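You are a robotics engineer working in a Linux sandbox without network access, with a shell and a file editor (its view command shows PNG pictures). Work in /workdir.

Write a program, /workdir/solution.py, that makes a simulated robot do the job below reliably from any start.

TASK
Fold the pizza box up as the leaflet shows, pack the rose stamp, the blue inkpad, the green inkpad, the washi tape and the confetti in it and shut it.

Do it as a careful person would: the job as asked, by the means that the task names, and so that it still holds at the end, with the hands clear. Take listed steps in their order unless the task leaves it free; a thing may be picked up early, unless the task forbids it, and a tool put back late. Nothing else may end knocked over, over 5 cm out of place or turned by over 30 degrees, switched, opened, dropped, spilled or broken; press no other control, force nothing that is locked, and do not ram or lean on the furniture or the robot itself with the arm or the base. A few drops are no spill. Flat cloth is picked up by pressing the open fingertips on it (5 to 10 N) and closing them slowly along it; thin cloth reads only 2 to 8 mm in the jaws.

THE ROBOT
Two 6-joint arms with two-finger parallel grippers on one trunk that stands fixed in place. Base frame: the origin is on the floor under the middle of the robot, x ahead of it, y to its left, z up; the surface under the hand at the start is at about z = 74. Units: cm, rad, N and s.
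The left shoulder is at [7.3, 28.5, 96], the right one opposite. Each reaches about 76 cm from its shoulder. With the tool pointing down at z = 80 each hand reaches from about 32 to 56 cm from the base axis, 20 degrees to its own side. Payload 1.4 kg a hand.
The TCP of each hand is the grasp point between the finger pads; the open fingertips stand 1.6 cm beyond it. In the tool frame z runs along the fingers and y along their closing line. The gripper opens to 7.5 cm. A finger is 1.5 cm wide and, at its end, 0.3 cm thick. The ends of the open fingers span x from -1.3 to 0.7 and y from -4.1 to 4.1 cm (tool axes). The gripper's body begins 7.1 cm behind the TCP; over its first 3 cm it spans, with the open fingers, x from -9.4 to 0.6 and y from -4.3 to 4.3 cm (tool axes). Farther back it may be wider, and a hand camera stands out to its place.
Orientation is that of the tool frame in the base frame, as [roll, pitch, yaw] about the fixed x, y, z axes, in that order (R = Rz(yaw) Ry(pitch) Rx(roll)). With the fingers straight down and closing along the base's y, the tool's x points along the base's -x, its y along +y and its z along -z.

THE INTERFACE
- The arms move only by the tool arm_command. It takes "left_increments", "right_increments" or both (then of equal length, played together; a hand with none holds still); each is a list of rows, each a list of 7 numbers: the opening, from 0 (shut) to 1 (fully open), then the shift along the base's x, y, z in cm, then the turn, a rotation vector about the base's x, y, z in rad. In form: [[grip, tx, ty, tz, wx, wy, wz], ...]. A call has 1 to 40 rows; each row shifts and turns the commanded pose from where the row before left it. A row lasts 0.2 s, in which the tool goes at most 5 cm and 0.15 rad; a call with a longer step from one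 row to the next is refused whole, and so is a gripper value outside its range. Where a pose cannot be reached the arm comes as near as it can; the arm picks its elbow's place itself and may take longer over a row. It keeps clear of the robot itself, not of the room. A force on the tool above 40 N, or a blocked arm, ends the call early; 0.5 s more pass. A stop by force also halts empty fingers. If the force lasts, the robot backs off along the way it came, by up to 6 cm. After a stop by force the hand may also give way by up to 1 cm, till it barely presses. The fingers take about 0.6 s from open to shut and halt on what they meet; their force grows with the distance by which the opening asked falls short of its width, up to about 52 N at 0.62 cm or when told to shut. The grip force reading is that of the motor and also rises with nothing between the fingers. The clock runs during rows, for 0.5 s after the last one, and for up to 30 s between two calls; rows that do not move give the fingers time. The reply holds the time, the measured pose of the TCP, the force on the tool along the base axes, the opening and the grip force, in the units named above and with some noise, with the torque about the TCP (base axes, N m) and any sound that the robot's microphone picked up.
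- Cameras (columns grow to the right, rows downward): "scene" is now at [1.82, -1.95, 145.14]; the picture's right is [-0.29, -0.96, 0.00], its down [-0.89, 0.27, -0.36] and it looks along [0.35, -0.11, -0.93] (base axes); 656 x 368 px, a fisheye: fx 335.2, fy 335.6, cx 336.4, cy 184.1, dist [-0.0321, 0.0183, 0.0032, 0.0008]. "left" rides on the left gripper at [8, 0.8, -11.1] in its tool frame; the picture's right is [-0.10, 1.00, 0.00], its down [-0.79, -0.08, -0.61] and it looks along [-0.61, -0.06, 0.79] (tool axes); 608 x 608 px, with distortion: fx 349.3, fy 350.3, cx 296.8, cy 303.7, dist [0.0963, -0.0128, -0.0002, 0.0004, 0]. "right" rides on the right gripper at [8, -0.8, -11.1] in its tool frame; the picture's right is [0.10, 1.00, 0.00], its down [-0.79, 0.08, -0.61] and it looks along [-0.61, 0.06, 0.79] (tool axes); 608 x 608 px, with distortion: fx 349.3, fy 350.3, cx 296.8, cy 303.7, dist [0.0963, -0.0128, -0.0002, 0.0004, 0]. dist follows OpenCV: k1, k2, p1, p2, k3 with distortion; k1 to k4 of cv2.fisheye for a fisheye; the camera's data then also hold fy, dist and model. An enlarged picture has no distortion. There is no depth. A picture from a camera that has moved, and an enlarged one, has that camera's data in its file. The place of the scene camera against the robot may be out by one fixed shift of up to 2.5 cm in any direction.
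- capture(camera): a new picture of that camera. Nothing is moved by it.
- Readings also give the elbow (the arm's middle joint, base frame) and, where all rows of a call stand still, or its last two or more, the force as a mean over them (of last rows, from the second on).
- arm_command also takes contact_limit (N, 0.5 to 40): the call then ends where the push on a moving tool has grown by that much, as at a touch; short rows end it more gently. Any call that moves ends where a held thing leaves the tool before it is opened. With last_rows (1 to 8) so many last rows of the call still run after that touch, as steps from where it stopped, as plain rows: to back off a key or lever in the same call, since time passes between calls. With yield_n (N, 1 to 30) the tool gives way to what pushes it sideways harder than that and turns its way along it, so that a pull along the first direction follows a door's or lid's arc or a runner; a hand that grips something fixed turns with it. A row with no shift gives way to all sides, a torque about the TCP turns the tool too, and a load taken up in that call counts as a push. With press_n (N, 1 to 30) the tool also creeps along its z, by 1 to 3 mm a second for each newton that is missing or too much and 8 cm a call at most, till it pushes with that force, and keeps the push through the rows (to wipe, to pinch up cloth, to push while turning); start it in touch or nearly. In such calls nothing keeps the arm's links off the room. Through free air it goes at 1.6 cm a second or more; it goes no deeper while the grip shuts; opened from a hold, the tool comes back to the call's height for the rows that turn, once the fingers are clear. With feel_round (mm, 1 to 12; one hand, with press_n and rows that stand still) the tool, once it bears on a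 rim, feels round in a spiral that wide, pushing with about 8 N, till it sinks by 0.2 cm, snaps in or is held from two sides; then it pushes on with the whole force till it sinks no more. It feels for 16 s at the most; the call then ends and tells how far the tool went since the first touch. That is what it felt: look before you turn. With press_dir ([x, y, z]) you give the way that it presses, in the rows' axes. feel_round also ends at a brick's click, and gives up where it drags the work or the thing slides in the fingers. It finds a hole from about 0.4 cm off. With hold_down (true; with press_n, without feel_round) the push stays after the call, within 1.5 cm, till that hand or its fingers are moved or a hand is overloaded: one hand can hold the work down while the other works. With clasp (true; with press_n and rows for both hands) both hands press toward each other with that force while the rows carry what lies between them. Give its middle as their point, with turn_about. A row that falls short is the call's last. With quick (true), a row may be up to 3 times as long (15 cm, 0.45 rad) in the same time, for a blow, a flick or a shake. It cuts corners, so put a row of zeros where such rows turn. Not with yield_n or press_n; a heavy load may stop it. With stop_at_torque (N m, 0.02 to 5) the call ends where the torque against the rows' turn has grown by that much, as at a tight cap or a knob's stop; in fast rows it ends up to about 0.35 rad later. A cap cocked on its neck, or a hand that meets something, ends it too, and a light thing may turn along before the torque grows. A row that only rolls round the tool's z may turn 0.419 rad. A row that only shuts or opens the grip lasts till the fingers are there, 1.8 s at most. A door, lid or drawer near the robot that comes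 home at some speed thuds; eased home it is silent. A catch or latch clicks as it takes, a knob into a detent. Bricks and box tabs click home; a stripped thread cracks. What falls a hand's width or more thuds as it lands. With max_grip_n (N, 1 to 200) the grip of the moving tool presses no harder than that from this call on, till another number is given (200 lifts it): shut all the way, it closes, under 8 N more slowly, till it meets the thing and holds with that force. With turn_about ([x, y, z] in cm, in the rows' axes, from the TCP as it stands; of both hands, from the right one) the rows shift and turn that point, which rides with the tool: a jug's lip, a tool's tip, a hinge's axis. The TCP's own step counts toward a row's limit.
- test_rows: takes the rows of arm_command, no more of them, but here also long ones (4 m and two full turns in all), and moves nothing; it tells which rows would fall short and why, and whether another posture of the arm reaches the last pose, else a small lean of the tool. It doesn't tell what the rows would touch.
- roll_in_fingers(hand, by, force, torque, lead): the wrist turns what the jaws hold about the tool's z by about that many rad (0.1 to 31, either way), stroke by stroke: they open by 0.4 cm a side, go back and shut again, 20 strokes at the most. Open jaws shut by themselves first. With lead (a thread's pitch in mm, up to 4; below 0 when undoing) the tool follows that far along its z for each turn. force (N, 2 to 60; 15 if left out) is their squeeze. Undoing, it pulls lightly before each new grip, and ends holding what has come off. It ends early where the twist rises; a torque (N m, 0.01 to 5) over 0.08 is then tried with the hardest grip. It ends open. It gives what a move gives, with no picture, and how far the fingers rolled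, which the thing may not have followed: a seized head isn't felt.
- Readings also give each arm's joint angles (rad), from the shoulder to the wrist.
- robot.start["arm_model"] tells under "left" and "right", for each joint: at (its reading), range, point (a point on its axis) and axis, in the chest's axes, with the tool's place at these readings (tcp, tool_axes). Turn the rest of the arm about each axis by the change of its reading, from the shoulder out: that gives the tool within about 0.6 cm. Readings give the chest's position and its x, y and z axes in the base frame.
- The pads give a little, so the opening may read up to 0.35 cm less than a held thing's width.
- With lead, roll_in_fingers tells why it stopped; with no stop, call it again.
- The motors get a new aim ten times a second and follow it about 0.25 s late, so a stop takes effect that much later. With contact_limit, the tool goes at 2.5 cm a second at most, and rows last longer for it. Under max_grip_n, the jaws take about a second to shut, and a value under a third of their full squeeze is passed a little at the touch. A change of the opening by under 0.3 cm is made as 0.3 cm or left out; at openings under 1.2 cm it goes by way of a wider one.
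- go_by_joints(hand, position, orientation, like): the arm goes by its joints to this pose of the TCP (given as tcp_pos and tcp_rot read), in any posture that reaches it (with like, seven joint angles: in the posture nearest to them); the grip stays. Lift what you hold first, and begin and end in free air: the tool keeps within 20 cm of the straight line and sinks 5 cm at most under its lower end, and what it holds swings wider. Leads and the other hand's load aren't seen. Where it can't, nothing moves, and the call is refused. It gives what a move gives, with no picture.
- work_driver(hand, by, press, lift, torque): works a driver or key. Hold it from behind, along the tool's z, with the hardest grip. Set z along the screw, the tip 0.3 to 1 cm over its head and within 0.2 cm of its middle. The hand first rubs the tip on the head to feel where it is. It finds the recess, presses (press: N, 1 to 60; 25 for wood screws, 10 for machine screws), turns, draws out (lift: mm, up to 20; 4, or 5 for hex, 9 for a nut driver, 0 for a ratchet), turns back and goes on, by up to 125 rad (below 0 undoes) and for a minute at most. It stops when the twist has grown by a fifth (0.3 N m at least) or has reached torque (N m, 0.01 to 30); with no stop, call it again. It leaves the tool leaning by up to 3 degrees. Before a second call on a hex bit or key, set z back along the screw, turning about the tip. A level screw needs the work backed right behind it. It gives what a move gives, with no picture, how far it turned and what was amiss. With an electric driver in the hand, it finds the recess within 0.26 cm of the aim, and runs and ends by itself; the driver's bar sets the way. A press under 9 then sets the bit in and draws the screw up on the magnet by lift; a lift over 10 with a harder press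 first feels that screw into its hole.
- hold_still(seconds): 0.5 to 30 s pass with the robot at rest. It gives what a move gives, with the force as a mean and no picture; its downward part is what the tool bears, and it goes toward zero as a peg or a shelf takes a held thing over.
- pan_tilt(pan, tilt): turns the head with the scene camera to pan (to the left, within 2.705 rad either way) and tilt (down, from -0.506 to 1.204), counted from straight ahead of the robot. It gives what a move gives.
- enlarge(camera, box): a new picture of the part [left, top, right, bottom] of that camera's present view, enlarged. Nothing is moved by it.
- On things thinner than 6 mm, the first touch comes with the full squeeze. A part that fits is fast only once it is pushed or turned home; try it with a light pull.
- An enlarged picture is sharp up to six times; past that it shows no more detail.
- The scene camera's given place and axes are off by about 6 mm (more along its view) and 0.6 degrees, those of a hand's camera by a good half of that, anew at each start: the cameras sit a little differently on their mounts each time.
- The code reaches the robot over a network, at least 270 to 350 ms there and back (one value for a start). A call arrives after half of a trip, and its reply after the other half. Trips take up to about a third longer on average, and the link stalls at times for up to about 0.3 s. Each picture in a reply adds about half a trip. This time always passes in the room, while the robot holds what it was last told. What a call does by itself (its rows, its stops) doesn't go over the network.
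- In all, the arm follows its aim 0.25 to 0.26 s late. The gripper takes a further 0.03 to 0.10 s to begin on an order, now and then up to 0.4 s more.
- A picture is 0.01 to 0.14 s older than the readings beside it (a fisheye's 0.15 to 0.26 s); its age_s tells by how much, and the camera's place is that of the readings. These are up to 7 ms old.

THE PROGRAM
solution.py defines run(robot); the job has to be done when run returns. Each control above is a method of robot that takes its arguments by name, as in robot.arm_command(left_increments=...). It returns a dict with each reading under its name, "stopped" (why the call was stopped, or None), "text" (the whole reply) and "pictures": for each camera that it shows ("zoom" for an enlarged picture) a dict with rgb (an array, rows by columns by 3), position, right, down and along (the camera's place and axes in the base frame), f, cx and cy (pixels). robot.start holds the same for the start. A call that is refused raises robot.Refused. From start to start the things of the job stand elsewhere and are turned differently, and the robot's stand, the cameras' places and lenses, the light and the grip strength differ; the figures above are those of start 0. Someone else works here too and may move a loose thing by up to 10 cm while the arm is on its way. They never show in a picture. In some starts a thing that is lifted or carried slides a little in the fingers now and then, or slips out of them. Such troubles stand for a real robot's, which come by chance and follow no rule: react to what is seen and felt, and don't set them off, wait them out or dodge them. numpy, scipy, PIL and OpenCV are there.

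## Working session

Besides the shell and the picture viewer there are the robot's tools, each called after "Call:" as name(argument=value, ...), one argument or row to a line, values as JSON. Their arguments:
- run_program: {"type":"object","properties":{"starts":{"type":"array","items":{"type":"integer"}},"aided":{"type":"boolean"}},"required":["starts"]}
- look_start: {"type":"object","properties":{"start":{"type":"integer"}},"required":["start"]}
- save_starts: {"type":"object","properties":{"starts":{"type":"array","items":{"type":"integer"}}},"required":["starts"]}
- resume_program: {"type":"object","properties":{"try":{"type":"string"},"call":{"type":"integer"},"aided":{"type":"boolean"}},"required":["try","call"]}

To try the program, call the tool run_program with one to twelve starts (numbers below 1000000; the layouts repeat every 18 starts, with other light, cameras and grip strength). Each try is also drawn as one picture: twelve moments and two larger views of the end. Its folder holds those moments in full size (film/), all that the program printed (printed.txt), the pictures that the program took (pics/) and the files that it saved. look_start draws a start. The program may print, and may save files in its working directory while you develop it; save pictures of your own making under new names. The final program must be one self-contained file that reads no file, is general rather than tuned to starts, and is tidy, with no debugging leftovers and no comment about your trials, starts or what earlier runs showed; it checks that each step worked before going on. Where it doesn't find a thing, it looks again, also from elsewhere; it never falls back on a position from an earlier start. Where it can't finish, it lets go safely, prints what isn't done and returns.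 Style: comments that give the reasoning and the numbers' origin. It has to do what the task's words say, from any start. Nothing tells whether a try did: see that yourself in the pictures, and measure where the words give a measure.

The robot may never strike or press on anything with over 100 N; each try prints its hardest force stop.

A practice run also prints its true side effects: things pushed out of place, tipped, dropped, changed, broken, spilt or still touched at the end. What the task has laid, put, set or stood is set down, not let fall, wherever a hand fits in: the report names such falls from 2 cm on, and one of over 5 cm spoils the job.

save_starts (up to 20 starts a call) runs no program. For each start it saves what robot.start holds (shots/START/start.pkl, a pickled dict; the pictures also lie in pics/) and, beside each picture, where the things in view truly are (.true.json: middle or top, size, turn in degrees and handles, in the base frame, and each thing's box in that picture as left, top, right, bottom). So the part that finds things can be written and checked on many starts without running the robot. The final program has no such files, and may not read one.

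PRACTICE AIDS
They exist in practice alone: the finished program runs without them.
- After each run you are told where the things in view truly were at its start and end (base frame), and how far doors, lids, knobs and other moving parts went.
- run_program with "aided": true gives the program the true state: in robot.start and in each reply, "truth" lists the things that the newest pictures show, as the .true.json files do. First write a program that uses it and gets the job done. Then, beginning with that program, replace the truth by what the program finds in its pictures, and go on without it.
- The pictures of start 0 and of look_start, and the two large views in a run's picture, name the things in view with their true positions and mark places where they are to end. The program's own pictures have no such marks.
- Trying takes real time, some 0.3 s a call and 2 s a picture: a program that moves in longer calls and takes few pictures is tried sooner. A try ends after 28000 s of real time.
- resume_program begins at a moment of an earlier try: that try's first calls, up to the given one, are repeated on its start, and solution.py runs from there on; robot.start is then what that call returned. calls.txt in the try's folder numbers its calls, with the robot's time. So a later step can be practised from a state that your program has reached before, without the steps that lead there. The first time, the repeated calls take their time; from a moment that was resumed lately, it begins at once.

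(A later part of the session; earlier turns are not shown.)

```bash
cd /workdir && cat src/j_lid.py
```

```text
# ---------------------------------------------------------------- the lid

def on_lid(wall, lid, far, off=0.0):
    """In the back's section: a point this far along the lid, with the back wall and the lid at these angles."""
    return along_panels((5.14, wall), (far, lid), off=off)


def on_flap(wall, lid, flap, far, off=0.0):
    return along_panels((5.14, wall), (13.2, lid), (far, flap), off=off)


class Closer(Folder):
    """Raises the back wall and shuts the lid."""

    NEAR_GOODS = (38.5, 6)  # the right hand reaches all over the box's bottom only up to y = 12

    # Back wall, lid and the hand's tilt, up and half way down again. The flap is folded upright at
    # first; then the hand lags behind it, which keeps it clear of the other one.
    LID_WAY = ((2, 0, 5), (12, 3, 8), (28, 5, 14), (45, 6, 20), (65, 6, 25), (85, 6, 28), (65, 6, 20), (45, 6, 10))

    def raise_back(self):
        """Carry the lid up by its flap till the back wall stands; let go, it sinks back half way.

        The lid is kept taut, or its own crease would fold instead; and the tray would rather tip
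        up than let the crease break, so the right hand pins its bottom."""
        def carry(lean, wall, lid, tilt, far=2.8, gap=0.0):
            point = on_flap(wall, lid, 90 + tilt - wall - lid, far) + gap / 2 * face(90 + tilt)
            pull = 0 if gap else 1.5
            return Section(self.belief.place, "back", -1, lean).jaws(tilt, gap, inner=point, on_inner=pull * ray(wall + lid))

        def strokes(cut, depth):
            return [carry(cut.lean, *stage) for stage in self.LID_WAY[:6]]

        pinned = self.pin("right", [(0, 0), (0, 2), (-2, 0)], (-90, -110), 15, swept([carry(30, *self.LID_WAY[5])]))
        styles = [(-1, lean, 0.0, tilt) for tilt in (-25, -15) for lean in (20, 30, 10, 38)]
        cut, depth, _ = self.take_edge("flap", strokes, styles, swept([pinned]))
        self.note("raise", LAST_EASE[0])
        for name, angle in (("back", 35), ("lid", 8), ("flap", 48)):
            self.belief.expect(name, angle, 15)
        self.move("left", *[carry(cut.lean, *stage, cut.width - depth) for stage in self.LID_WAY[:6]], step=2, hold=1)
        self.note("lid up", np.array(self.reply["left_contact_force"]))
        self.move("left", *[carry(cut.lean, *stage, cut.width - depth) for stage in self.LID_WAY[6:]], step=2)
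        self.move("left", carry(cut.lean, *self.LID_WAY[-1], 3, 4.5), hold=2)
        self.move("left", carry(cut.lean, *self.LID_WAY[-1], 8, 4.5))
        self.belief.loosen(0.5, 2)
        self.park("left")
        self.take_off("right", pinned)

    def fold_back(self):
        """Raise the back wall. The flap and the wings are creased first, while the table still backs
        the lid; the flap before the wings, for the hand that lifts it would flatten them."""
        for tries in range(6):
            if self.belief.angle("back") > 20:
                return
            self.crease("flap", 15 if tries else 18)
            for name in ("wingL", "wingR"):
                self.crease(name, 80 if tries else 86, 163)
            self.settle(*self.NEAR_GOODS)
            if self.belief.angle("flap") > 14:
                self.attempt(self.raise_back)
        raise GiveUp("the back wall doesn't come up")

    def hold_front(self):
        """The right hand, lying low, sets one finger on the front wall and the other against it.

        A push on the upright lid would tip the box about its front edge. Only an inward push
        on that wall's top resists it, and the downward one keeps the box from sliding off."""
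        def pose(cut, finger, push=(0, 0)):
            return cut.jaws(-62, 1.7, inner=np.array(finger), on_inner=push)

        top = np.array([0.45, 5.33])
        cut, = self.approach("right", "front", lambda cut: [pose(cut, top)], [(1, lean) for lean in (0, 12, -12, 24)], 3)
        self.move("right", pose(cut, top + (-0.5, 0.9)), pose(cut, top + (0.1, 0.6)), step=1)
        self.move("right", pose(cut, top, (0, -5)), step=0.4, hold=2)
        finger = cut.fingers(self.pose("right"), 1.7)[0]
        self.note("held", finger, self.reply["right_contact_force"])
        if np.abs(finger - top).max() > 0.9:
            raise Trouble("the finger missed the front wall's top")
        self.move("right", pose(cut, finger, (4, -12)), step=0.4, hold=2)
        self.note("held", cut.fingers(self.pose("right"), 1.7)[0], self.reply["right_contact_force"])
        return cut, [pose(cut, finger + off) for off in ((0, 0), (-1, 0.8), (-5, 2))]

    def behind_lid(self, wall, lid, stand_off=0.3):
        """The upper finger is at the lid's outside. Under a low lid there is room only for the shut,
        nearly level jaws; as it rises they open. They push at its far end, which takes least force,
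        till it leans over the box."""
        tilt, lean, gap, far = (np.interp(wall + lid, (20, 35, 50, 70, 110, 125), values) for values in (
            (-84, -76, -66, -59, -52, -50), (42, 33, 24, 17, 15, 15), (0, 0, 2, WIDE, WIDE, WIDE),
            (12, 11.8, 11.5, 11.2, 10.3, 6.0)))
        return Section(self.belief.place, "back", -1, lean).jaws(tilt, gap, inner=on_lid(wall, lid, far, -stand_off))

    def behind_wall(self, wall, stand_off=0.3):
        """The shut fingers are at the back wall's outside, just under the lid."""
        return Section(self.belief.place, "back", -1, 15).jaws(-58, 0, inner=along_panels((4.2, wall), off=-stand_off))

    def on_top(self, lid, force=1.5, behind=0.0):
        """The upper finger presses on the lid, and the lower one keeps the back wall upright. That one
        comes down at some distance behind the wall, or it would land on the hinge."""
        return Section(self.belief.place, "back", -1, 15).span(
            on_lid(90, lid, 6.4 - 1.2 * behind, -0.3), (-0.04 - behind, 3.9), on_inner=force * face(90 + min(lid, 90)))

    def swing_lid(self):
        """While the right hand holds the box, the left one pushes the lid up from behind, and over
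        till it bears down on the box and so holds that by itself."""
        front, way_out = self.hold_front()
        holding = self.pose("right").tip
        wall, lid = self.belief.angle("back"), self.belief.angle("lid")
        if lid < 22 or wall < 40:
            ready = self.behind_lid(wall, lid, 1.5)
            way = [self.behind_lid(max(w, wall), max(a, lid)) for w, a in ((35, 0), (47, 3), (64, 6), (80, 10), (90, 20), (90, 35))]
            way += [self.on_top(50, 1, 1.1), self.on_top(58, 1, 0.8)]
        else:  # pushed on, a lid that has been folded before would put its wings down on the ears
            ready = self.behind_wall(wall, 1.5)
            way = [self.behind_wall(max(w, wall)) for w in (60, 75, 90)] + [self.on_top(lid - 8, 0)]
        way.append(self.on_top(63))
        self.travel("left", ready._replace(tip=ready.tip - 5 * ready.R[:, 2]))
        self.move("left", ready, step=2)
        for count, pose in enumerate(way):
            self.move("left", pose, step=1.7)
            self.note("swing", Section(self.belief.place, "back").fingers(self.pose("left"), self.gap["left"]), self.reply["left_contact_force"])
            if np.linalg.norm(self.pose("right").tip - holding) > 0.8:
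                self.move("left", *way[count::-1], ready, step=1.7)
                self.move("right", *way_out, step=2)
                raise Trouble("the box gives way under the hand that holds it")
        self.move("right", *way_out, step=2)

    def at_front(self, x, z, push=0.0):
        """The right hand's shut fingers, at this point of the front's section."""
        return Section(self.belief.place, "front").jaws(-48, 0, inner=np.array([x, z]), on_inner=(push, 0))

    def hold_ajar(self, lag):
        """Bring the lid to 61 degrees, as the right hand sees it; beyond 69 the flap's edge no longer
        passes over the front wall. Gives the degrees by which the lid trails the soft left arm."""
        belief = self.belief
        for _ in range(4):
            self.play({"left": self.track("left", [self.on_top(61 + lag)], 1),
                       "right": self.track("right", [self.at_front(-5.5, 13.5)], 3)}, hold=2)
            for name, angle, doubt in (("back", 89, 2), ("lid", 61, 10), ("flap", max(belief.angle("flap"), 35), 7)):
                belief.expect(name, angle, doubt)
            belief.loosen(0.3, 1)
            self.look("right", 0.38)  # the edges inside lie in the dark
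            short = 61 - belief.angle("lid")
            self.note("watch", lag, [self.belief.angle(n) for n in ("back", "lid", "flap")], self.belief.place, Section(belief.place, "back").fingers(self.pose("left"), self.gap["left"]))
            lag = np.clip(lag + short, -8, 25)
            if abs(short) < 3:
                break
        return lag

    def tuck_flap(self, lag):
        """Bend the flap in with the right hand, and lower the lid till the flap is behind the front wall.
        It is bent no farther than it must be, about 107 degrees, or it would lose its spring."""
        wall, lid, flap = (self.belief.angle(name) for name in ("back", "lid", "flap"))

        def guide(lid, flap, push, stand_off=0.35):
            x, z = on_flap(wall, lid, flap, 3.2, -stand_off)
            return self.at_front(14.12 - x, z, push)

        self.move("right", guide(lid, flap - 8, 0, 3), guide(lid, flap, 0, 1.2), step=2)
        self.move("right", guide(lid, 70, 0.7), guide(lid + 2, 85, 1.4), guide(64, 98, 2), step=0.7, hold=1)
        self.note("guide")
        for lid, *finger in ((68, 1.25, 7.3, 2.2), (77, 1.15, 6.5, 2.2), (82, 0.55, 6.2, 1)):
            self.play({"left": self.track("left", [self.on_top(lid + lag)], 0.5),
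                       "right": self.track("right", [self.at_front(*finger)], 0.5)}, hold=1)
            self.note("tuck", lid, finger)
        self.move("right", self.at_front(-2, 6.5), self.at_front(-7, 9), step=2)

    def flap_sticks_out(self):
        """Whether the head sees card ahead of the front wall, where a flap that missed would lie."""
        points = np.array([in_box(self.belief.place, u, v, 5.3) for u in range(-4, 5) for v in (-9.0, -9.5)])
        view = self.close_up(self.belief.shape().points())
        self.belief.camera(view, "scene", self.posture)
        x, y = np.clip(view.project(points), 0, view.size - 1).astype(int).T
        self.note("red", np.median(redness(view.rgb[y, x].astype(float))))
        return np.median(redness(view.rgb[y, x].astype(float))) > 0.27

    def press_lid(self, lag=0.0):
        """Press the lid home, and draw the lower finger up behind the back wall."""
        self.move("left", self.on_top(87 + lag, 2), self.on_top(90 + lag, 6), step=0.5, hold=2)
        self.note("pressed", Section(self.belief.place, "back").fingers(self.pose("left"), self.gap["left"]), self.reply["left_contact_force"])
        down, plane = self.on_top(90, 0), Section(self.belief.place, "back").plane
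        self.move("left", *[down._replace(tip=down.tip + way @ plane) for way in np.array([(-0.7, 1.5), (-0.7, 6), (-6, 12)])], step=2)

    def shut_lid(self):
        """The flap must not be creased to a right angle, for only its spring against the inner wall
        keeps the lid down. It would land on the front wall, so it is tucked in on the way."""
        lid, lag = self.belief.angle("lid"), 2.0
        self.belief.loosen(0.7, 2)
        if lid > 68 and self.belief.angle("back") > 75:  # it stands so only with its flap in
            self.hover("left", lambda: raised(self.on_top(lid, 0, 1), 6))
            self.move("left", self.on_top(lid, 0, 1), self.on_top(lid), step=1)
        else:
            self.swing_lid()
            for _ in range(3):
                lag = self.hold_ajar(lag)
                self.tuck_flap(lag)
                if not self.flap_sticks_out():
                    break
        self.press_lid(lag)

    # Back wall, lid and flap: shut, and as they spring back from one stage or another of the shutting.
    LID_STATES = ((88, 92, 88), (50, 47, 55), (50, 25, 43), (45, 3, 43), (28, 0, 43))

    def is_shut(self):
        """Look at the box, whose lid may have come to rest in any way."""
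        self.inspect(*[dict(zip(("back", "lid", "flap"), state)) for state in self.LID_STATES])
        self.note("lid is", self.belief.angles[4:7])
        return self.belief.angle("back") + self.belief.angle("lid") > 174 and not self.flap_sticks_out()
```

```bash
cd /workdir && cat src/f_eyes.py src/d_belief.py
```

```text
# ---------------------------------------------------------------- looking

class Eyes(Arms):
    """Takes pictures and keeps the belief in step with them."""

    HEAD_POSES = ((0.15, 1.1), (0.4, 1.05), (-0.15, 1.15))  # pan and tilt; the first shows the whole work

    def __init__(self, robot):
        super().__init__(robot)
        self.fingers_seen = dict.fromkeys(HANDS, 0)
        self.table = None
        self.head = None  # the head's camera, as a view of the whole table

    def things(self):
        return np.vstack([self.belief.shape().points(), self.clutter])

    def travel(self, hand, pose, squeeze=None):
        self.play({hand: self.route(hand, pose, self.things())}, squeeze=squeeze)

    def park(self, *hands):
        self.play({hand: self.route(hand, self.parking(hand), self.things()) for hand in hands}, squeeze=40)

    def picture(self, camera):
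        view = View(self.robot.capture(camera=camera)["pictures"][camera])
        if camera in HANDS and self.fingers_seen[camera] < 3 and self.posture[camera].gap > 7:
            self.fingers_seen[camera] += self.belief.see_fingers(view, camera, self.posture[camera])
        return view

    def close_up(self, points):
        """An enlarged picture of these points from the head's camera."""
        pixels = self.head.project(points)
        low, high = np.maximum(pixels.min(0) - 15, 0), np.minimum(pixels.max(0) + 15, self.head.size - 1)
        if (high - low).min() < 20:
            raise Trouble("that lies outside the head camera's view")
        return View(self.robot.enlarge(camera="scene", box=[int(x) for x in (*low, *high)])["pictures"]["zoom"])

    def overview(self):
        """The whole table from the head."""
        self.head = self.picture("scene")
        self.belief.camera(self.head, "scene", self.posture)
        return self.head

    def see_from_head(self, share=0.55):
        return self.belief.see(self.close_up(self.belief.shape().points()), "scene", self.posture, share)

    def find_box(self, swing, share):
        """Search the whole table for the box, turned by up to so many degrees from what is believed."""
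        belief = self.belief
        yaws = belief.place[2] + np.radians(np.arange(-swing, swing + 1, 5))
        before = belief.x.copy(), belief.P.copy()
        belief.put_box(search_box(self.overview(), belief.angles, yaws))
        if self.see_from_head(share):
            belief.x[2] = (belief.x[2] + math.pi) % (2 * math.pi) - math.pi
            return True
        belief.x, belief.P = before
        return False

    def in_any_of(self, states, test):
        """Whether a test holds with the creases as believed, or else near the angles of one of these states."""
        for state in states or [{}]:
            for name, angle in state.items():
                self.belief.expect(name, angle, 9)
            if test():
                return True
        return False

    def survey(self, *states, swing=50):
        """With the arms out of the way, find the box and map what else is on the table."""
        self.park(*HANDS)
        for pan, tilt in self.HEAD_POSES:
            self.read(self.robot.pan_tilt(pan=pan, tilt=tilt))
            self.read(self.robot.hold_still(seconds=0.5))
            if self.in_any_of(states, lambda: self.find_box(swing, 0.65 if states else 0.55)):
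                self.table = Table(self.overview(), self.belief.shape())
                self.clutter = self.table.points
                return
            self.belief.relax(np.maximum(2 * self.belief.doubt, 3), folded=-90)
            swing = 180
        raise GiveUp("the box can't be found")

    def inspect(self, *states):
        """Take the arms away and look at the whole box, whose creases creep and whose place may have changed."""
        self.park(*HANDS)
        self.belief.relax(5)
        if not self.in_any_of(states, lambda: self.see_from_head(0.7)):
            self.survey(*states)

    def see(self, hand, share=0.55):
        """Fit the box to a picture from a hand at rest; if it isn't where it was, search near there."""
        view = self.picture(hand)
        p, R = view.p, view.R
        for doubt in (2, 6):
            self.belief.relax(doubt)
            if self.belief.see(view, hand, self.posture, share):
                return True
            view.p, view.R = p, R
            self.belief.loosen(2, 6)
        return False

    def look(self, hand, share=0.55):
        self.trim(hand)
        if not self.see(hand, share):
            raise Lost(f"the {hand} hand doesn't see the box where it should be")

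    def look_round(self, hand, roll):
        """Hold a hand over the box with its camera turned so many degrees from the arm's side."""
        middle = np.array([*self.belief.place[:2], TABLE])
        outward = unit((middle - self.chains[hand].points[0]) * (1, 1, 0))
        camera = turn(math.radians(roll) * UP) @ -outward

        def pose(back, lean):
            return Pose(middle - back * outward + 3 * camera + 12 * UP, axes(sin(lean) * outward - cos(lean) * UP, camera), OPEN)

        options = [(back, lean) for back in (0, 5, 10, 15) for lean in (0, 20, 35)]
        self.travel(hand, pose(*self.choose(hand, options, lambda o: [pose(*o)], self.belief.shape().points(), 0.2)))

    def get_bearings(self):
        """Each hand looks at the blank from a few sides, which shows most of its arm's errors."""
        for hand, rolls in (("left", (0, 70, -70)), ("right", (0, 50, -50))):
            for roll in rolls:
                self.look_round(hand, roll)
                self.look(hand)
            self.park(hand)
# ---------------------------------------------------------------- what is where

class Belief:
    """The box's place and angles, and the errors of the arms and cameras, as one Kalman filter.

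    The readings are degrees off, and differently so in each posture. But a picture of the box
    tells where the hand is against the box, which is what a fold needs. So each joint gets an
    error of five terms (constant, linear, square, sag, and one that holds only near the posture
    of the last picture), and each picture corrects these along with the box."""

    MIDDLE = np.array([0.0, 0.8, 1.3, 0.8, 1.57, 0.0])  # a usual working posture
    SAG = np.radians([0.03, 0.03, 0.03, 0.6, 0.6, 0.6])  # rad a N m
    LOCAL = np.radians([0.25, 0.2, 0.3, 0.4, 0.4, 0.4])
    PLACE, SCENE = np.arange(3), np.arange(3, 9)
    JOINTS = {"left": np.arange(9, 39).reshape(6, 5), "right": np.arange(45, 75).reshape(6, 5)}
    MOUNT = {"left": np.arange(39, 45), "right": np.arange(75, 81)}

    def __init__(self, chains):
        self.chains = chains
        self.x = np.zeros(81)
        spread = np.zeros(81)
        spread[self.SCENE] = [1.5] * 3 + [0.012] * 3  # the stated errors of the cameras
        for hand in HANDS:
            spread[self.JOINTS[hand]] = np.c_[np.full(6, 0.04), np.full(6, 0.02), np.full(6, 0.005), self.SAG, self.LOCAL]
            spread[self.MOUNT[hand]] = [0.3] * 3 + [0.007] * 3
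            self.x[self.JOINTS[hand][:, 3]] = self.SAG
        self.P = np.diag(spread**2)
        self.put_box((40, 15, 0))  # a mere seed; the box is searched for all over the table
        self.last_posture = {hand: self.MIDDLE for hand in HANDS}
        self.angles, self.doubt = np.zeros(len(NAMES)), np.full(len(NAMES), 0.3)
        self.fixed = np.zeros(len(NAMES), bool)

    @property
    def place(self):
        return self.x[self.PLACE]

    def shape(self):
        return Shape(self.place, self.angles)

    def angle(self, name):
        return self.angles[INDEX[name]]

    def expect(self, name, angle, doubt):
        self.angles[INDEX[name]], self.doubt[INDEX[name]] = angle, doubt

    def fix(self, angles):
        """These creases are locked at these angles from now on."""
        for name, angle in angles.items():
            self.expect(name, angle, 0.3)
            self.fixed[INDEX[name]] = True

    def relax(self, doubt, folded=3):
        """No loose crease that has been folded so far is known to better than this; they creep."""
        self.doubt = np.where((self.angles > folded) & ~self.fixed, np.maximum(self.doubt, doubt), self.doubt)

    def loosen(self, shift, degrees):
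        """The box may have slid and turned by about so much."""
        self.P[self.PLACE, self.PLACE] += np.array([shift, shift, math.radians(degrees)]) ** 2

    def terms(self, hand, q):
        off = q - self.MIDDLE
        near = math.exp(-np.sum((q - self.last_posture[hand]) ** 2 * (4, 4, 2, 0.5, 0.5, 0.1)))
        return np.c_[np.ones(6), off, off**2, self.chains[hand].weight(q), np.full(6, near)]

    def joint_error(self, hand, q):
        return dots(self.terms(hand, q), self.x[self.JOINTS[hand]])

    def arm(self, hand, q):
        """Chain.forward for where the arm truly is when it reads q."""
        return self.chains[hand].forward(q + self.joint_error(hand, q))

    def put_box(self, place):
        """Forget where the box was; it is now about here."""
        self.x[self.PLACE] = place
        self.P[self.PLACE] = self.P[:, self.PLACE] = 0
        self.loosen(1.5, 4)

    def take_in(self, H, surprise, noise):
        """The Kalman step for a measurement that depends on the state by H."""
        gain = self.P @ H.T @ np.linalg.inv(H @ self.P @ H.T + noise**2 * np.eye(len(H)))
        self.x += gain @ surprise
        self.P -= gain @ H @ self.P

    def arrive(self, hand, q):
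        """The arm is in a new posture, so the local part of its error has partly faded."""
        near, local = self.terms(hand, q)[0, 4], self.JOINTS[hand][:, 4]
        self.x[local] *= near
        self.P[local] *= near
        self.P[:, local] *= near
        self.P[local, local] += (1.05 - near**2) * self.LOCAL**2
        self.last_posture[hand] = q

    def touch(self, hand, q, point, height):
        """This point of a hand is known to lie at this height."""
        _, _, points, dirs = self.arm(hand, q)
        self.arrive(hand, q)
        H = np.zeros((1, len(self.x)))
        H[0, self.JOINTS[hand]] = np.cross(dirs, point - points)[:, 2:] * self.terms(hand, q)
        self.take_in(H, [height - point[2]], 0.08)

    def see_fingers(self, view, hand, posture):
        """Find how a hand's camera truly sits from where the open fingers' ends show. False if they don't."""
        tip, R, _, _ = self.chains[hand].forward(posture.q)
        ends = tip + corners((0.5,), (-posture.gap / 2 - 0.22, posture.gap / 2 + 0.22), (0,)) @ R.T
        mount = self.MOUNT[hand]

        def pixels(error):
            return view.project(view.p + (ends - view.p - R @ error[:3]) @ turn(R @ error[3:]))

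        guess = pixels(self.x[mount])
        found = [finger_end(view, pixel) for pixel in guess]
        if any(pixel is None for pixel in found) or np.abs(found - guess).max() > 25:
            return False
        H = np.zeros((4, len(self.x)))
        H[:, mount] = np.column_stack([(pixels(self.x[mount] + 1e-3 * e) - guess).ravel() * 1e3 for e in np.eye(6)])
        self.take_in(H, (found - guess).ravel(), 1.0)
        return True

    def camera(self, view, camera, postures):
        """Put a view's camera where it is believed to be and mark what the robot hides in it.

        Returns a function that places the camera for any state, and the matrix by which errors
        of the state show as a shift and turn of the box in this picture."""
        middle = np.array([*self.place[:2], TABLE])
        H = np.zeros((6, len(self.x)))
        H[[0, 1, 5], self.PLACE] = 1
        if camera == "scene":
            mount, p0, R0, frame = self.SCENE, view.p, view.R, np.eye(3)

            def put(x):
                view.p, view.R = p0 + x[mount[:3]], turn(x[mount[3:]]) @ R0
        else:
            q, chain, joints, mount = postures[camera].q, self.chains[camera], self.JOINTS[camera], self.MOUNT[camera]
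            self.arrive(camera, q)
            terms = self.terms(camera, q)
            tip, frame, points, dirs = chain.forward(q)
            p0, R0 = frame.T @ (view.p - tip), frame.T @ view.R
            H[:, joints] = -np.vstack([np.cross(dirs, middle - points).T, dirs.T])[:, :, None] * terms

            def put(x):
                tip, R, _, _ = chain.forward(q + dots(terms, x[joints]))
                view.p, view.R = tip + R @ (p0 + x[mount[:3]]), R @ turn(x[mount[3:]]) @ R0
        put(self.x)
        H[:3, mount[:3]] = -frame
        H[:, mount[3:]] = -np.vstack([np.cross(frame.T, middle - view.p).T, frame])

        for hand, posture in postures.items():
            tip, R, points, _ = self.arm(hand, posture.q)
            parts = hand_parts(posture.gap)
            for part in parts[:3] if hand == camera else parts:
                view.hide(tip + part @ R.T, 8)
            if hand != camera:
                ball = corners(*[(-3.2, 3.2)] * 3)
                for a, b in zip(points[1:5], points[2:]):
                    view.hide(np.vstack([a + ball, b + ball]), 4)
        return put, H

    def see(self, view, camera, postures, share=0.55):
        """Fit the box to a picture and take that in; not so, and False, unless this share of its edges is found."""
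        put, H = self.camera(view, camera, postures)
        edges = Edges(view)
        S = H @ self.P @ H.T
        spread = self.P @ H.T @ np.linalg.inv(S)  # the likeliest change of state for a shift and turn
        prior = np.diag(np.r_[np.zeros(6), self.doubt**-2])
        prior[:6, :6] = np.linalg.inv(S)

        def overlay(z):
            x = self.x + spread @ z[:6]
            put(x)
            return match_shape(Shape(x[self.PLACE], self.angles + z[6:]), view, edges)

        def settle(z, reaches):
            """Gauss-Newton steps in which edges farther off than the reach (cm) count less and less."""
            for reach in reaches:
                m = overlay(z)
                # Neighbouring points share their errors, so each counts as if good to 2 mm only.
                w = m.weight / (1 + (m.offset**2 + m.unlike**2) / reach**2) ** 2 / max(0.2, reach) ** 2
                told = m.slopes.T @ (w[:, None] * m.slopes)
                z = z + np.linalg.solve(told + prior, m.slopes.T @ (w * m.offset) - prior @ z)
            m = overlay(z)
            weight, found = shared_weights(m), np.exp(-(m.offset**2 + m.unlike**2) / 0.17**2)
            return weight @ (found - 0.35) - z @ prior @ z / 2, z, told, weight @ found, weight.sum()

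        def best_of(fits):
            return max(fits, key=lambda fit: fit[0])

        coarse, fine = (1.5, 1.0, 0.7, 0.5, 0.35), (0.3, 0.2, 0.15, 0.12)
        zero = np.zeros(len(prior))
        best = best_of([settle(zero, coarse + fine), settle(zero, (0.5,) + fine)])
        for k in np.argsort(-self.doubt)[:np.sum(self.doubt > 4.5)]:
            # A crease that may be far from its expected angle is tried at many, 8 degrees apart.
            count = int(2.5 * self.doubt[k] / 8)
            starts = np.tile(best[1], (2 * count + 1, 1))
            starts[:, 6 + k] = 8 * np.arange(-count, count + 1)
            other = best_of([settle(z, (0.5, 0.3)) for z in starts if -6 < self.angles[k] + z[6 + k] < 185])
            best = best_of([best, settle(other[1], fine)])
        _, z, told, found, expected = best
        self.fit = found, expected
        if found < 15 or found < share * expected:
            put(self.x)
            return False
        after = np.linalg.inv(told + prior)
        self.x += spread @ z[:6]
        self.P -= spread @ (S - after[:6, :6]) @ spread.T
        self.angles = self.angles + z[6:]
        self.doubt = np.sqrt(np.diag(after)[6:])
        put(self.x)
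        return True
```

```bash
cd /workdir && cat src/h_crease.py src/g_section.py
```

```text
# ---------------------------------------------------------------- breaking creases

class Creaser(Eyes):
    """Slides the box about, and breaks the creases of panels that lie flat on the table.

    The card springs back: folded to an angle, it stays at about 0.6 of it less 7 degrees. So a
    panel that is to stand upright has to be folded nearly flat onto its neighbour first."""

    def approach(self, hand, name, strokes, styles, height=6.0, avoid=NOTHING):
        """Choose the style (side, lean, shift, and what else the strokes take) in which the hand works
        at a crease most easily, hover over the first stroke and look. Gives the section as now seen."""
        def section(style):
            return Section(self.belief.place, name, *style[:3])

        def poses(style):
            first, *rest = strokes(section(style), *style[3:])
            return [raised(first, height), first, *rest]

        style = self.choose(hand, styles, poses, avoid)
        self.note("style", name, style, LAST_EASE[0])
        self.hover(hand, lambda: poses(style)[0])
        return (section(style), *style[3:])

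    def hover(self, hand, pose_now, squeeze=40):
        """Go to a pose that depends on the box's place, and look; again if that showed it elsewhere."""
        for _ in range(3):
            self.travel(hand, pose_now(), squeeze)
            self.look(hand)
            if np.linalg.norm(pose_now().tip - self.pose(hand).tip) < 1.5:
                return
        raise Trouble(f"the {hand} hand doesn't get over its work")

    def land(self, hand, pose):
        """Come down gently on the card or table, learn its height from the touch, then press in full."""
        share = 4 / np.linalg.norm(pose.force)
        self.move(hand, raised(pose, 1.2), step=2)
        self.move(hand, pose._replace(force=share * pose.force, moment=share * pose.moment), step=0.4, hold=1)
        tip = self.pose(hand).tip
        self.note("touch", tip - pose.tip)
        if abs(tip[2] - pose.tip[2]) > 0.9:
            raise Trouble(f"the {hand} hand met no surface where it should have")
        self.belief.touch(hand, self.posture[hand].q, tip, pose.tip[2])
        self.move(hand, pose, hold=1)

    def take_off(self, hand, pose, height=7.0):
        """Ease off a pressing pose before rising, so that nothing is dragged along."""
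        self.move(hand, raised(pose, 0.6), raised(pose, height), step=3)

    def misfit(self, places, best):
        """How badly the box, as it is now folded, would lie at each of these places (x, y, yaw).

        By the arms' joint ranges, both hands take all their poses with its middle near the best
        point and the lid straight to the left. But its low parts, and the finger that has yet to get at the
        edge of each flat panel, must be clear of the other things; and it must not tip off the table."""
        belief = self.belief
        card = Shape((0, 0, 0), belief.angles).points()
        needs = [card[card[:, 2] < TABLE + 3, :2], [(0, -8.5 if belief.fixed.any() else -11)]]
        for name, (middle, inward, width) in SECTIONS.items():
            if belief.angle(name) < 18 and name != "back":
                finger = middle - np.array(inward) * (13.7 if name == "front" else width + 1.5)
                needs.append([finger + off * np.array(inward[::-1]) for off in (-2, 2)])

        def field_at(field, points):
            c, s = np.cos(places[:, 2:]), np.sin(places[:, 2:])
            u, v = np.transpose(points)
            return Table.lookup(field, np.stack([places[:, :1] + c * u - s * v, places[:, 1:2] + s * u + c * v], -1)).min(1)

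        crowded = np.maximum(1.0 - field_at(self.table.free, np.vstack(needs)), 0)
        hanging = np.maximum(1.0 - field_at(self.table.inside, [(-8.1, -7), (-8.1, 25), (0, -20)]), 0)
        off = (places - (*best, -0.03)) / (1.2, 3.0, 0.06)
        return dots(off, off) + (6 * crowded) ** 2 + (3 * hanging) ** 2

    def carry(self, name, goal):
        """Take a raised side wall between the jaws and draw the box to another place (x, y, yaw)."""
        def strokes(cut, depth, tilt):
            return [self.astride(cut.at(place), 90 + tilt, tilt, CARD, depth, shut=True)
                    for place in np.linspace(self.belief.place, goal, 4)]

        tilts = (0,) if self.belief.fixed.any() else (-20, -12, -8) if self.belief.angle(name) < 48 else (-12, -20, 0)
        cut, depth, tilt, _ = self.take_edge(name, strokes, self.styles(*zip(tilts, tilts)))
        poses = strokes(cut, depth, tilt)
        self.belief.loosen(3, 10)
        self.move("left", *[raised(pose, 0.3) for pose in poses], poses[-1], step=1.5, hold=1)
        self.belief.put_box(goal)
        self.belief.expect(name, max(self.belief.angle(name), 40), 8)
        self.release(cut.at(goal), tilt, depth)

    def settle(self, *best):
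        """Move the box to the best place for the work, unless it lies nearly as well already
        or has no wall yet to be taken by."""
        belief = self.belief
        places = corners(np.arange(35, 44, 0.5), np.arange(7, 33, 0.75), np.arange(-0.2, 0.15, 0.04))
        for _ in range(2):
            misfit = self.misfit(np.vstack([belief.place, places]), best or (40, 15))
            goal = places[misfit[1:].argmin()]
            walls = [name for name in self.sides_by_reach(min(belief.place[0], goal[0])) if belief.angle(name) >= 18]
            if not walls or misfit[0] < misfit.min() + 4 or (np.abs(goal - belief.place) < (0.7, 0.7, 0.05)).all():
                return
            self.note("settle", belief.place, misfit[0], goal, misfit.min())
            self.carry(walls[0], goal)
            self.inspect()

    @staticmethod
    def sides_by_reach(x):
        """The two side walls of a box this far ahead, the handier one first."""
        return ("sideL", "sideR") if x > 38 else ("sideR", "sideL")

    @staticmethod
    def styles(*extras):
        """Ways to hold the hand at a crease, the plainest first; extras are tried at each of them."""
        return [(side, lean, 0.0, *extra) for extra in extras or [()] for lean in (0, 12, -12, 24, -24) for side in (1, -1)]

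    def lift(self, name):
        """Raise a flat panel's edge a little. One finger pins the card at the crease, the other
        closes on the panel's cut edge, and the hand tilts about the pinning finger."""
        def strokes(cut, tilt):
            return [cut.jaws(-1.7, WIDE, inner=(1.3, CARD), on_inner=(0, -12), on_outer=(0, -6)),
                    cut.jaws(tilt, 4.5, inner=(0, CARD), on_inner=(0, -10))]

        styles = sorted(self.styles((40,), (33,), (27,)), key=lambda style: abs(style[1]) > 20)
        cut, tilt = self.approach("left", name, strokes, styles)
        self.land("left", strokes(cut, tilt)[0])
        gap = self.grip("left", 0, 12, hold=5)
        self.note("lift", gap, cut.fingers(self.pose("left"), gap), tilt, cut.lean)
        self.belief.expect(name, max(self.belief.angle(name), 0.4 * tilt), 7)
        self.belief.loosen(0.5, 2)
        if gap < 3:
            raise Trouble("the finger slid over the card's edge")
        x = cut.fingers(self.pose("left"), gap)[0][0]
        # The jaws go on closing, by up to a centimetre, as the edge creeps up the pad.
        self.move("left", *[cut.jaws(t, gap, inner=(x, CARD), on_inner=(0, t / 8 - 15))._replace(gap=gap - 1.1)
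                            for t in np.linspace(0, tilt, 5)])
        self.note("lifted", self.posture["left"].gap)
        self.move("left", cut.jaws(tilt, gap, inner=(x, CARD), on_inner=(0, -4)), hold=2)
        self.move("left", cut.jaws(tilt, gap, inner=(x, CARD + 1)), cut.jaws(tilt, WIDE, inner=(x, 2)),
                  cut.jaws(tilt / 2, WIDE, inner=(x, 7)), squeeze=40)

    @staticmethod
    def astride(cut, angle, tilt, gap, depth, back=0.0, shut=False):
        """The outer finger reaches this far past the edge of a panel at an angle, and stands back from it."""
        x, z = along_panels((cut.width, angle)) - depth * ray(90 + tilt) - back * face(90 + tilt)
        return cut.jaws(tilt, gap, outer=(x, max(z, 0.25)), shut=shut)

    def take_edge(self, name, strokes_after, styles, avoid=NOTHING):
        """Take a panel whose edge is off the table between the jaws. They lean outward, so that
        the outer finger gets under the edge and the panel stands up as they shut."""
        def depth(cut, tilt):
            return np.clip((cut.width * sin(self.belief.angle(name)) - 0.3) / cos(tilt), 1.2, 2.0)

        def strokes(cut, tilt, *more):
            return [self.astride(cut, self.belief.angle(name), tilt, 6, depth(cut, tilt), 1),
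                    *strokes_after(cut, depth(cut, tilt), *more)]

        cut, tilt, *more = self.approach("left", name, strokes, styles, 5, avoid)
        angle, deep = self.belief.angle(name), depth(cut, tilt)
        between = min(angle - tilt, 80)  # the angle between the panel and the pads

        def gap(between):
            return deep * cos(between) / sin(between) + 0.2

        self.move("left", self.astride(cut, angle, tilt, 6, -0.5, 1), self.astride(cut, angle, tilt, 6, deep, 1),
                  self.astride(cut, angle, tilt, min(gap(between) + 1, 6), deep, 0.4), step=1.5)
        closing = [self.astride(cut, b + tilt, tilt, gap(b), deep) for b in np.linspace(between, 62, 4) if between < 62]
        self.move("left", *closing, self.astride(cut, 78 + tilt, tilt, 0.5, deep, shut=True),
                  self.astride(cut, 90 + tilt, tilt, CARD, deep, shut=True), step=1, hold=3)
        self.belief.loosen(0.7, 3)
        self.note("pinch", self.posture["left"].gap, tilt, more, cut.lean)
        if not 0.07 < self.posture["left"].gap < 0.5:
            raise Trouble("the jaws missed the card")
        return (cut, deep, tilt, *more)

    def release(self, cut, tilt, depth):
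        """Open the jaws round a panel that they hold, and draw them off it."""
        self.move("left", self.astride(cut, 90 + tilt, tilt, 3.4, depth, 1.9), hold=2)
        self.move("left", self.astride(cut, 90 + tilt, tilt, 3.4, depth - 5, 1.9))
        self.belief.loosen(1, 4)

    def bend(self, name):
        """Take a raised panel by its edge and fold it some 35 degrees past upright."""
        def strokes(cut, depth, tilt):
            return [self.astride(cut, 90 + tilt, tilt, CARD, depth)]

        styles = self.styles((-20, 38), (-12, 38), (-20, 32), (-12, 32), (-8, 27))
        cut, depth, start, tilt = self.take_edge(name, strokes, styles)
        self.move("left", *[self.astride(cut, 90 + t, t, CARD, depth, shut=True) for t in np.linspace(start, tilt, 7)[1:]])
        self.note("bent")
        self.belief.expect(name, 0.6 * (90 + tilt) - 12, 8)
        # Let go of while bent, the card would shove the box away.
        self.move("left", *[self.astride(cut, 90 + t, t, CARD, depth, shut=True) for t in np.linspace(tilt, start, 5)[1:]])
        self.release(cut, start, depth)

    def nip(self, name, angle, force):
        """Fold a standing panel nearly flat. The inner finger pins the card just beyond where the
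        panel's edge will come down, and the outer one closes in and presses the panel over."""
        def reach(cut):
            return float(np.clip(WIDE - 0.6 - cut.width * cos(self.belief.angle(name)), 3.0, cut.width + 0.1))

        def pressing(cut, pin, angle, push):
            outer = along_panels((0.57 * pin, angle), off=-CARD / 2)
            push = push * face(angle)
            return cut.span((pin, 0.3), outer, on_inner=(-push[0], -14 - push[1]), on_outer=push)

        def opened(cut, pin, tilt):
            return cut.jaws(tilt, WIDE - (tilt - 8) / 10 * pin / 5, inner=(pin, 0.2), on_inner=(0, -14))

        def strokes(cut):
            return [opened(cut, reach(cut), 8), pressing(cut, reach(cut), 120, 0)]

        cut, = self.approach("left", name, strokes, self.styles(), height=7)
        pin = reach(cut)
        angle = min(angle, 165 - 10 * (cut.width - pin))  # else the edge would meet the inner finger
        self.land("left", opened(cut, pin, 8))
        way = [opened(cut, pin, tilt) for tilt in (8, 14, 21, 27)] + [pressing(cut, pin, 120, 0), pressing(cut, pin, 138, 1)]
        self.move("left", *way[1:], pressing(cut, pin, angle - 8, force / 2), hold=1)
        self.move("left", pressing(cut, pin, angle, force), hold=2)
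        self.note("nip", pin, angle, force, cut.lean)
        self.belief.expect(name, 0.6 * angle - 10, 7)
        self.move("left", pressing(cut, pin, 150, 0), *way[::-1])
        self.take_off("left", way[0])
        self.belief.loosen(0.5, 2)

    def crease(self, name, least, over=150):
        """Work on a panel till it stands by itself at the least angle, folding it over to another.

        The hand leans outward at times, so near panels need room before the robot, and far ones reach."""
        nips = 0
        for _ in range(14):
            angle = self.belief.angle(name)
            self.note("angle", name, angle)
            if angle >= least - 3 * max(nips - 1, 0):
                return
            try:
                self.settle(38 if name.endswith("R") else 40, 15)
                if angle < 18:
                    self.lift(name)
                elif angle < 48:
                    self.bend(name)
                else:
                    self.nip(name, over + 3 * nips, 5 + nips)
                    nips += 1
            except Trouble as trouble:
                self.belief.expect(name, self.belief.angle(name), 20)
                self.recover(trouble)
            self.inspect()
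        raise GiveUp(f"the crease of the {name} doesn't hold")

    def let_go(self):
        """Open the jaws a little and draw the hands up from whatever they are at."""
        for hand in sorted(HANDS, key=lambda hand: -self.pose(hand).tip[2]):
            here = self.pose(hand)._replace(gap=min(WIDE, self.posture[hand].gap + 2))
            if np.linalg.norm(self.things() - here.tip, axis=1).min() < 6:
                way = (TABLE + 9 - here.tip[2]) * UP if here.tip[2] < TABLE + 6 else -4 * here.R[:, 2]
                try:
                    self.move(hand, here, hold=2, squeeze=40)
                    self.move(hand, here._replace(tip=here.tip + way), step=2)
                except Trouble as trouble:
                    print(f"while letting go: {trouble}")

    def recover(self, trouble):
        print(f"trying again: {trouble}")
        self.belief.loosen(1, 4)
        self.let_go()

    def attempt(self, work, *what):
        """Try a piece of work, and look at what has come of it."""
        try:
            work(*what)
        except Trouble as trouble:
            self.recover(trouble)
        self.inspect()

    def note(self, *what):
        pass


# ---------------------------------------------------------------- poses at a crease

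WIDE = 7.4  # the opening used for work, just short of the jaws' stop

# For each crease that is worked on: its middle, the way to the card's middle, and the panel's width.
SECTIONS = {
    "sideL": ((-8.13, 0), (1, 0), 5.17), "sideR": ((8.13, 0), (-1, 0), 5.17),
    "wingL": ((-7.66, 20.4), (1, 0), 4.49), "wingR": ((7.66, 20.4), (-1, 0), 4.49),
    "flap": ((0, 25.4), (0, -1), 4.55), "front": ((0, -7.06), (0, 1), 5.17), "back": ((0, 7.06), (0, -1), 5.14),
}


def ray(angle):
    """In a section: the way along a panel that is folded up by this angle."""
    return np.array([-cos(angle), sin(angle)])


def face(angle):
    """In a section: the way that such a panel's inner face looks."""
    return np.array([sin(angle), cos(angle)])


def along_panels(*panels, off=0.0):
    """In a section: the end of a chain of (length, crease angle), off the last panel to its inner side."""
    point, total = np.array([0, CARD / 2]), 0.0
    for length, angle in panels:
        total += angle
        point = point + length * ray(total)
    return point + off * face(total)


def in_box(place, u, v, z=0.0):
    return (place[0], place[1], TABLE) + turn(place[2] * UP) @ (u, v, z)


class Section:
    """The upright plane across a crease, in which a fold is planned: x runs inward from the crease, z up.

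    The jaws close within that plane, with an inner and an outer finger. The hand's camera points
    to one side along the crease; the hand may lean that way, and work off the crease's middle."""

    def __init__(self, place, name, side=1, lean=0.0, shift=0.0):
        middle, inward, self.width = SECTIONS[name]
        self.plane = np.array([turn(place[2] * UP) @ (*inward, 0), UP])
        self.along = side * cross(UP, self.plane[0])
        self.origin = in_box(place, *middle) + shift * self.along
        self.lean = lean
        self.at = lambda place: Section(place, name, side, lean, shift)

    def jaws(self, tilt, gap, inner=None, outer=None, on_inner=(0, 0), on_outer=(0, 0), shut=False):
        """The pose with one finger's end at a given point and the hand tilted inward by so many
        degrees, each finger pushing with a given force. Shut, the jaws squeeze what keeps that gap."""
        half = face(90 + tilt) * gap / 2
        middle = inner - half if outer is None else outer + half
        down = -ray(90 + tilt) @ self.plane
        tip = self.origin + middle @ self.plane - 0.5 * abs(sin(self.lean)) * down  # its corner leads
        R = axes(cos(self.lean) * down - sin(self.lean) * self.along, self.along)
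        a, b = on_inner @ self.plane, on_outer @ self.plane
        return Pose(tip, R, 0.0 if shut else gap, a + b, cross(half @ self.plane, a - b))

    def span(self, inner, outer, **pushes):
        """The pose with the two fingers' ends at these points."""
        x, z = np.subtract(inner, outer)
        return self.jaws(-math.degrees(math.atan2(z, x)), min(math.hypot(x, z), WIDE), inner=inner, **pushes)

    def fingers(self, pose, gap):
        """Where the inner and the outer finger's end are in a pose."""
        x, z = -self.plane @ pose.R[:, 2]
        middle, half = self.plane @ (pose.tip - self.origin), face(90 + math.degrees(math.atan2(x, z))) * gap / 2
        return middle + half, middle - half
```

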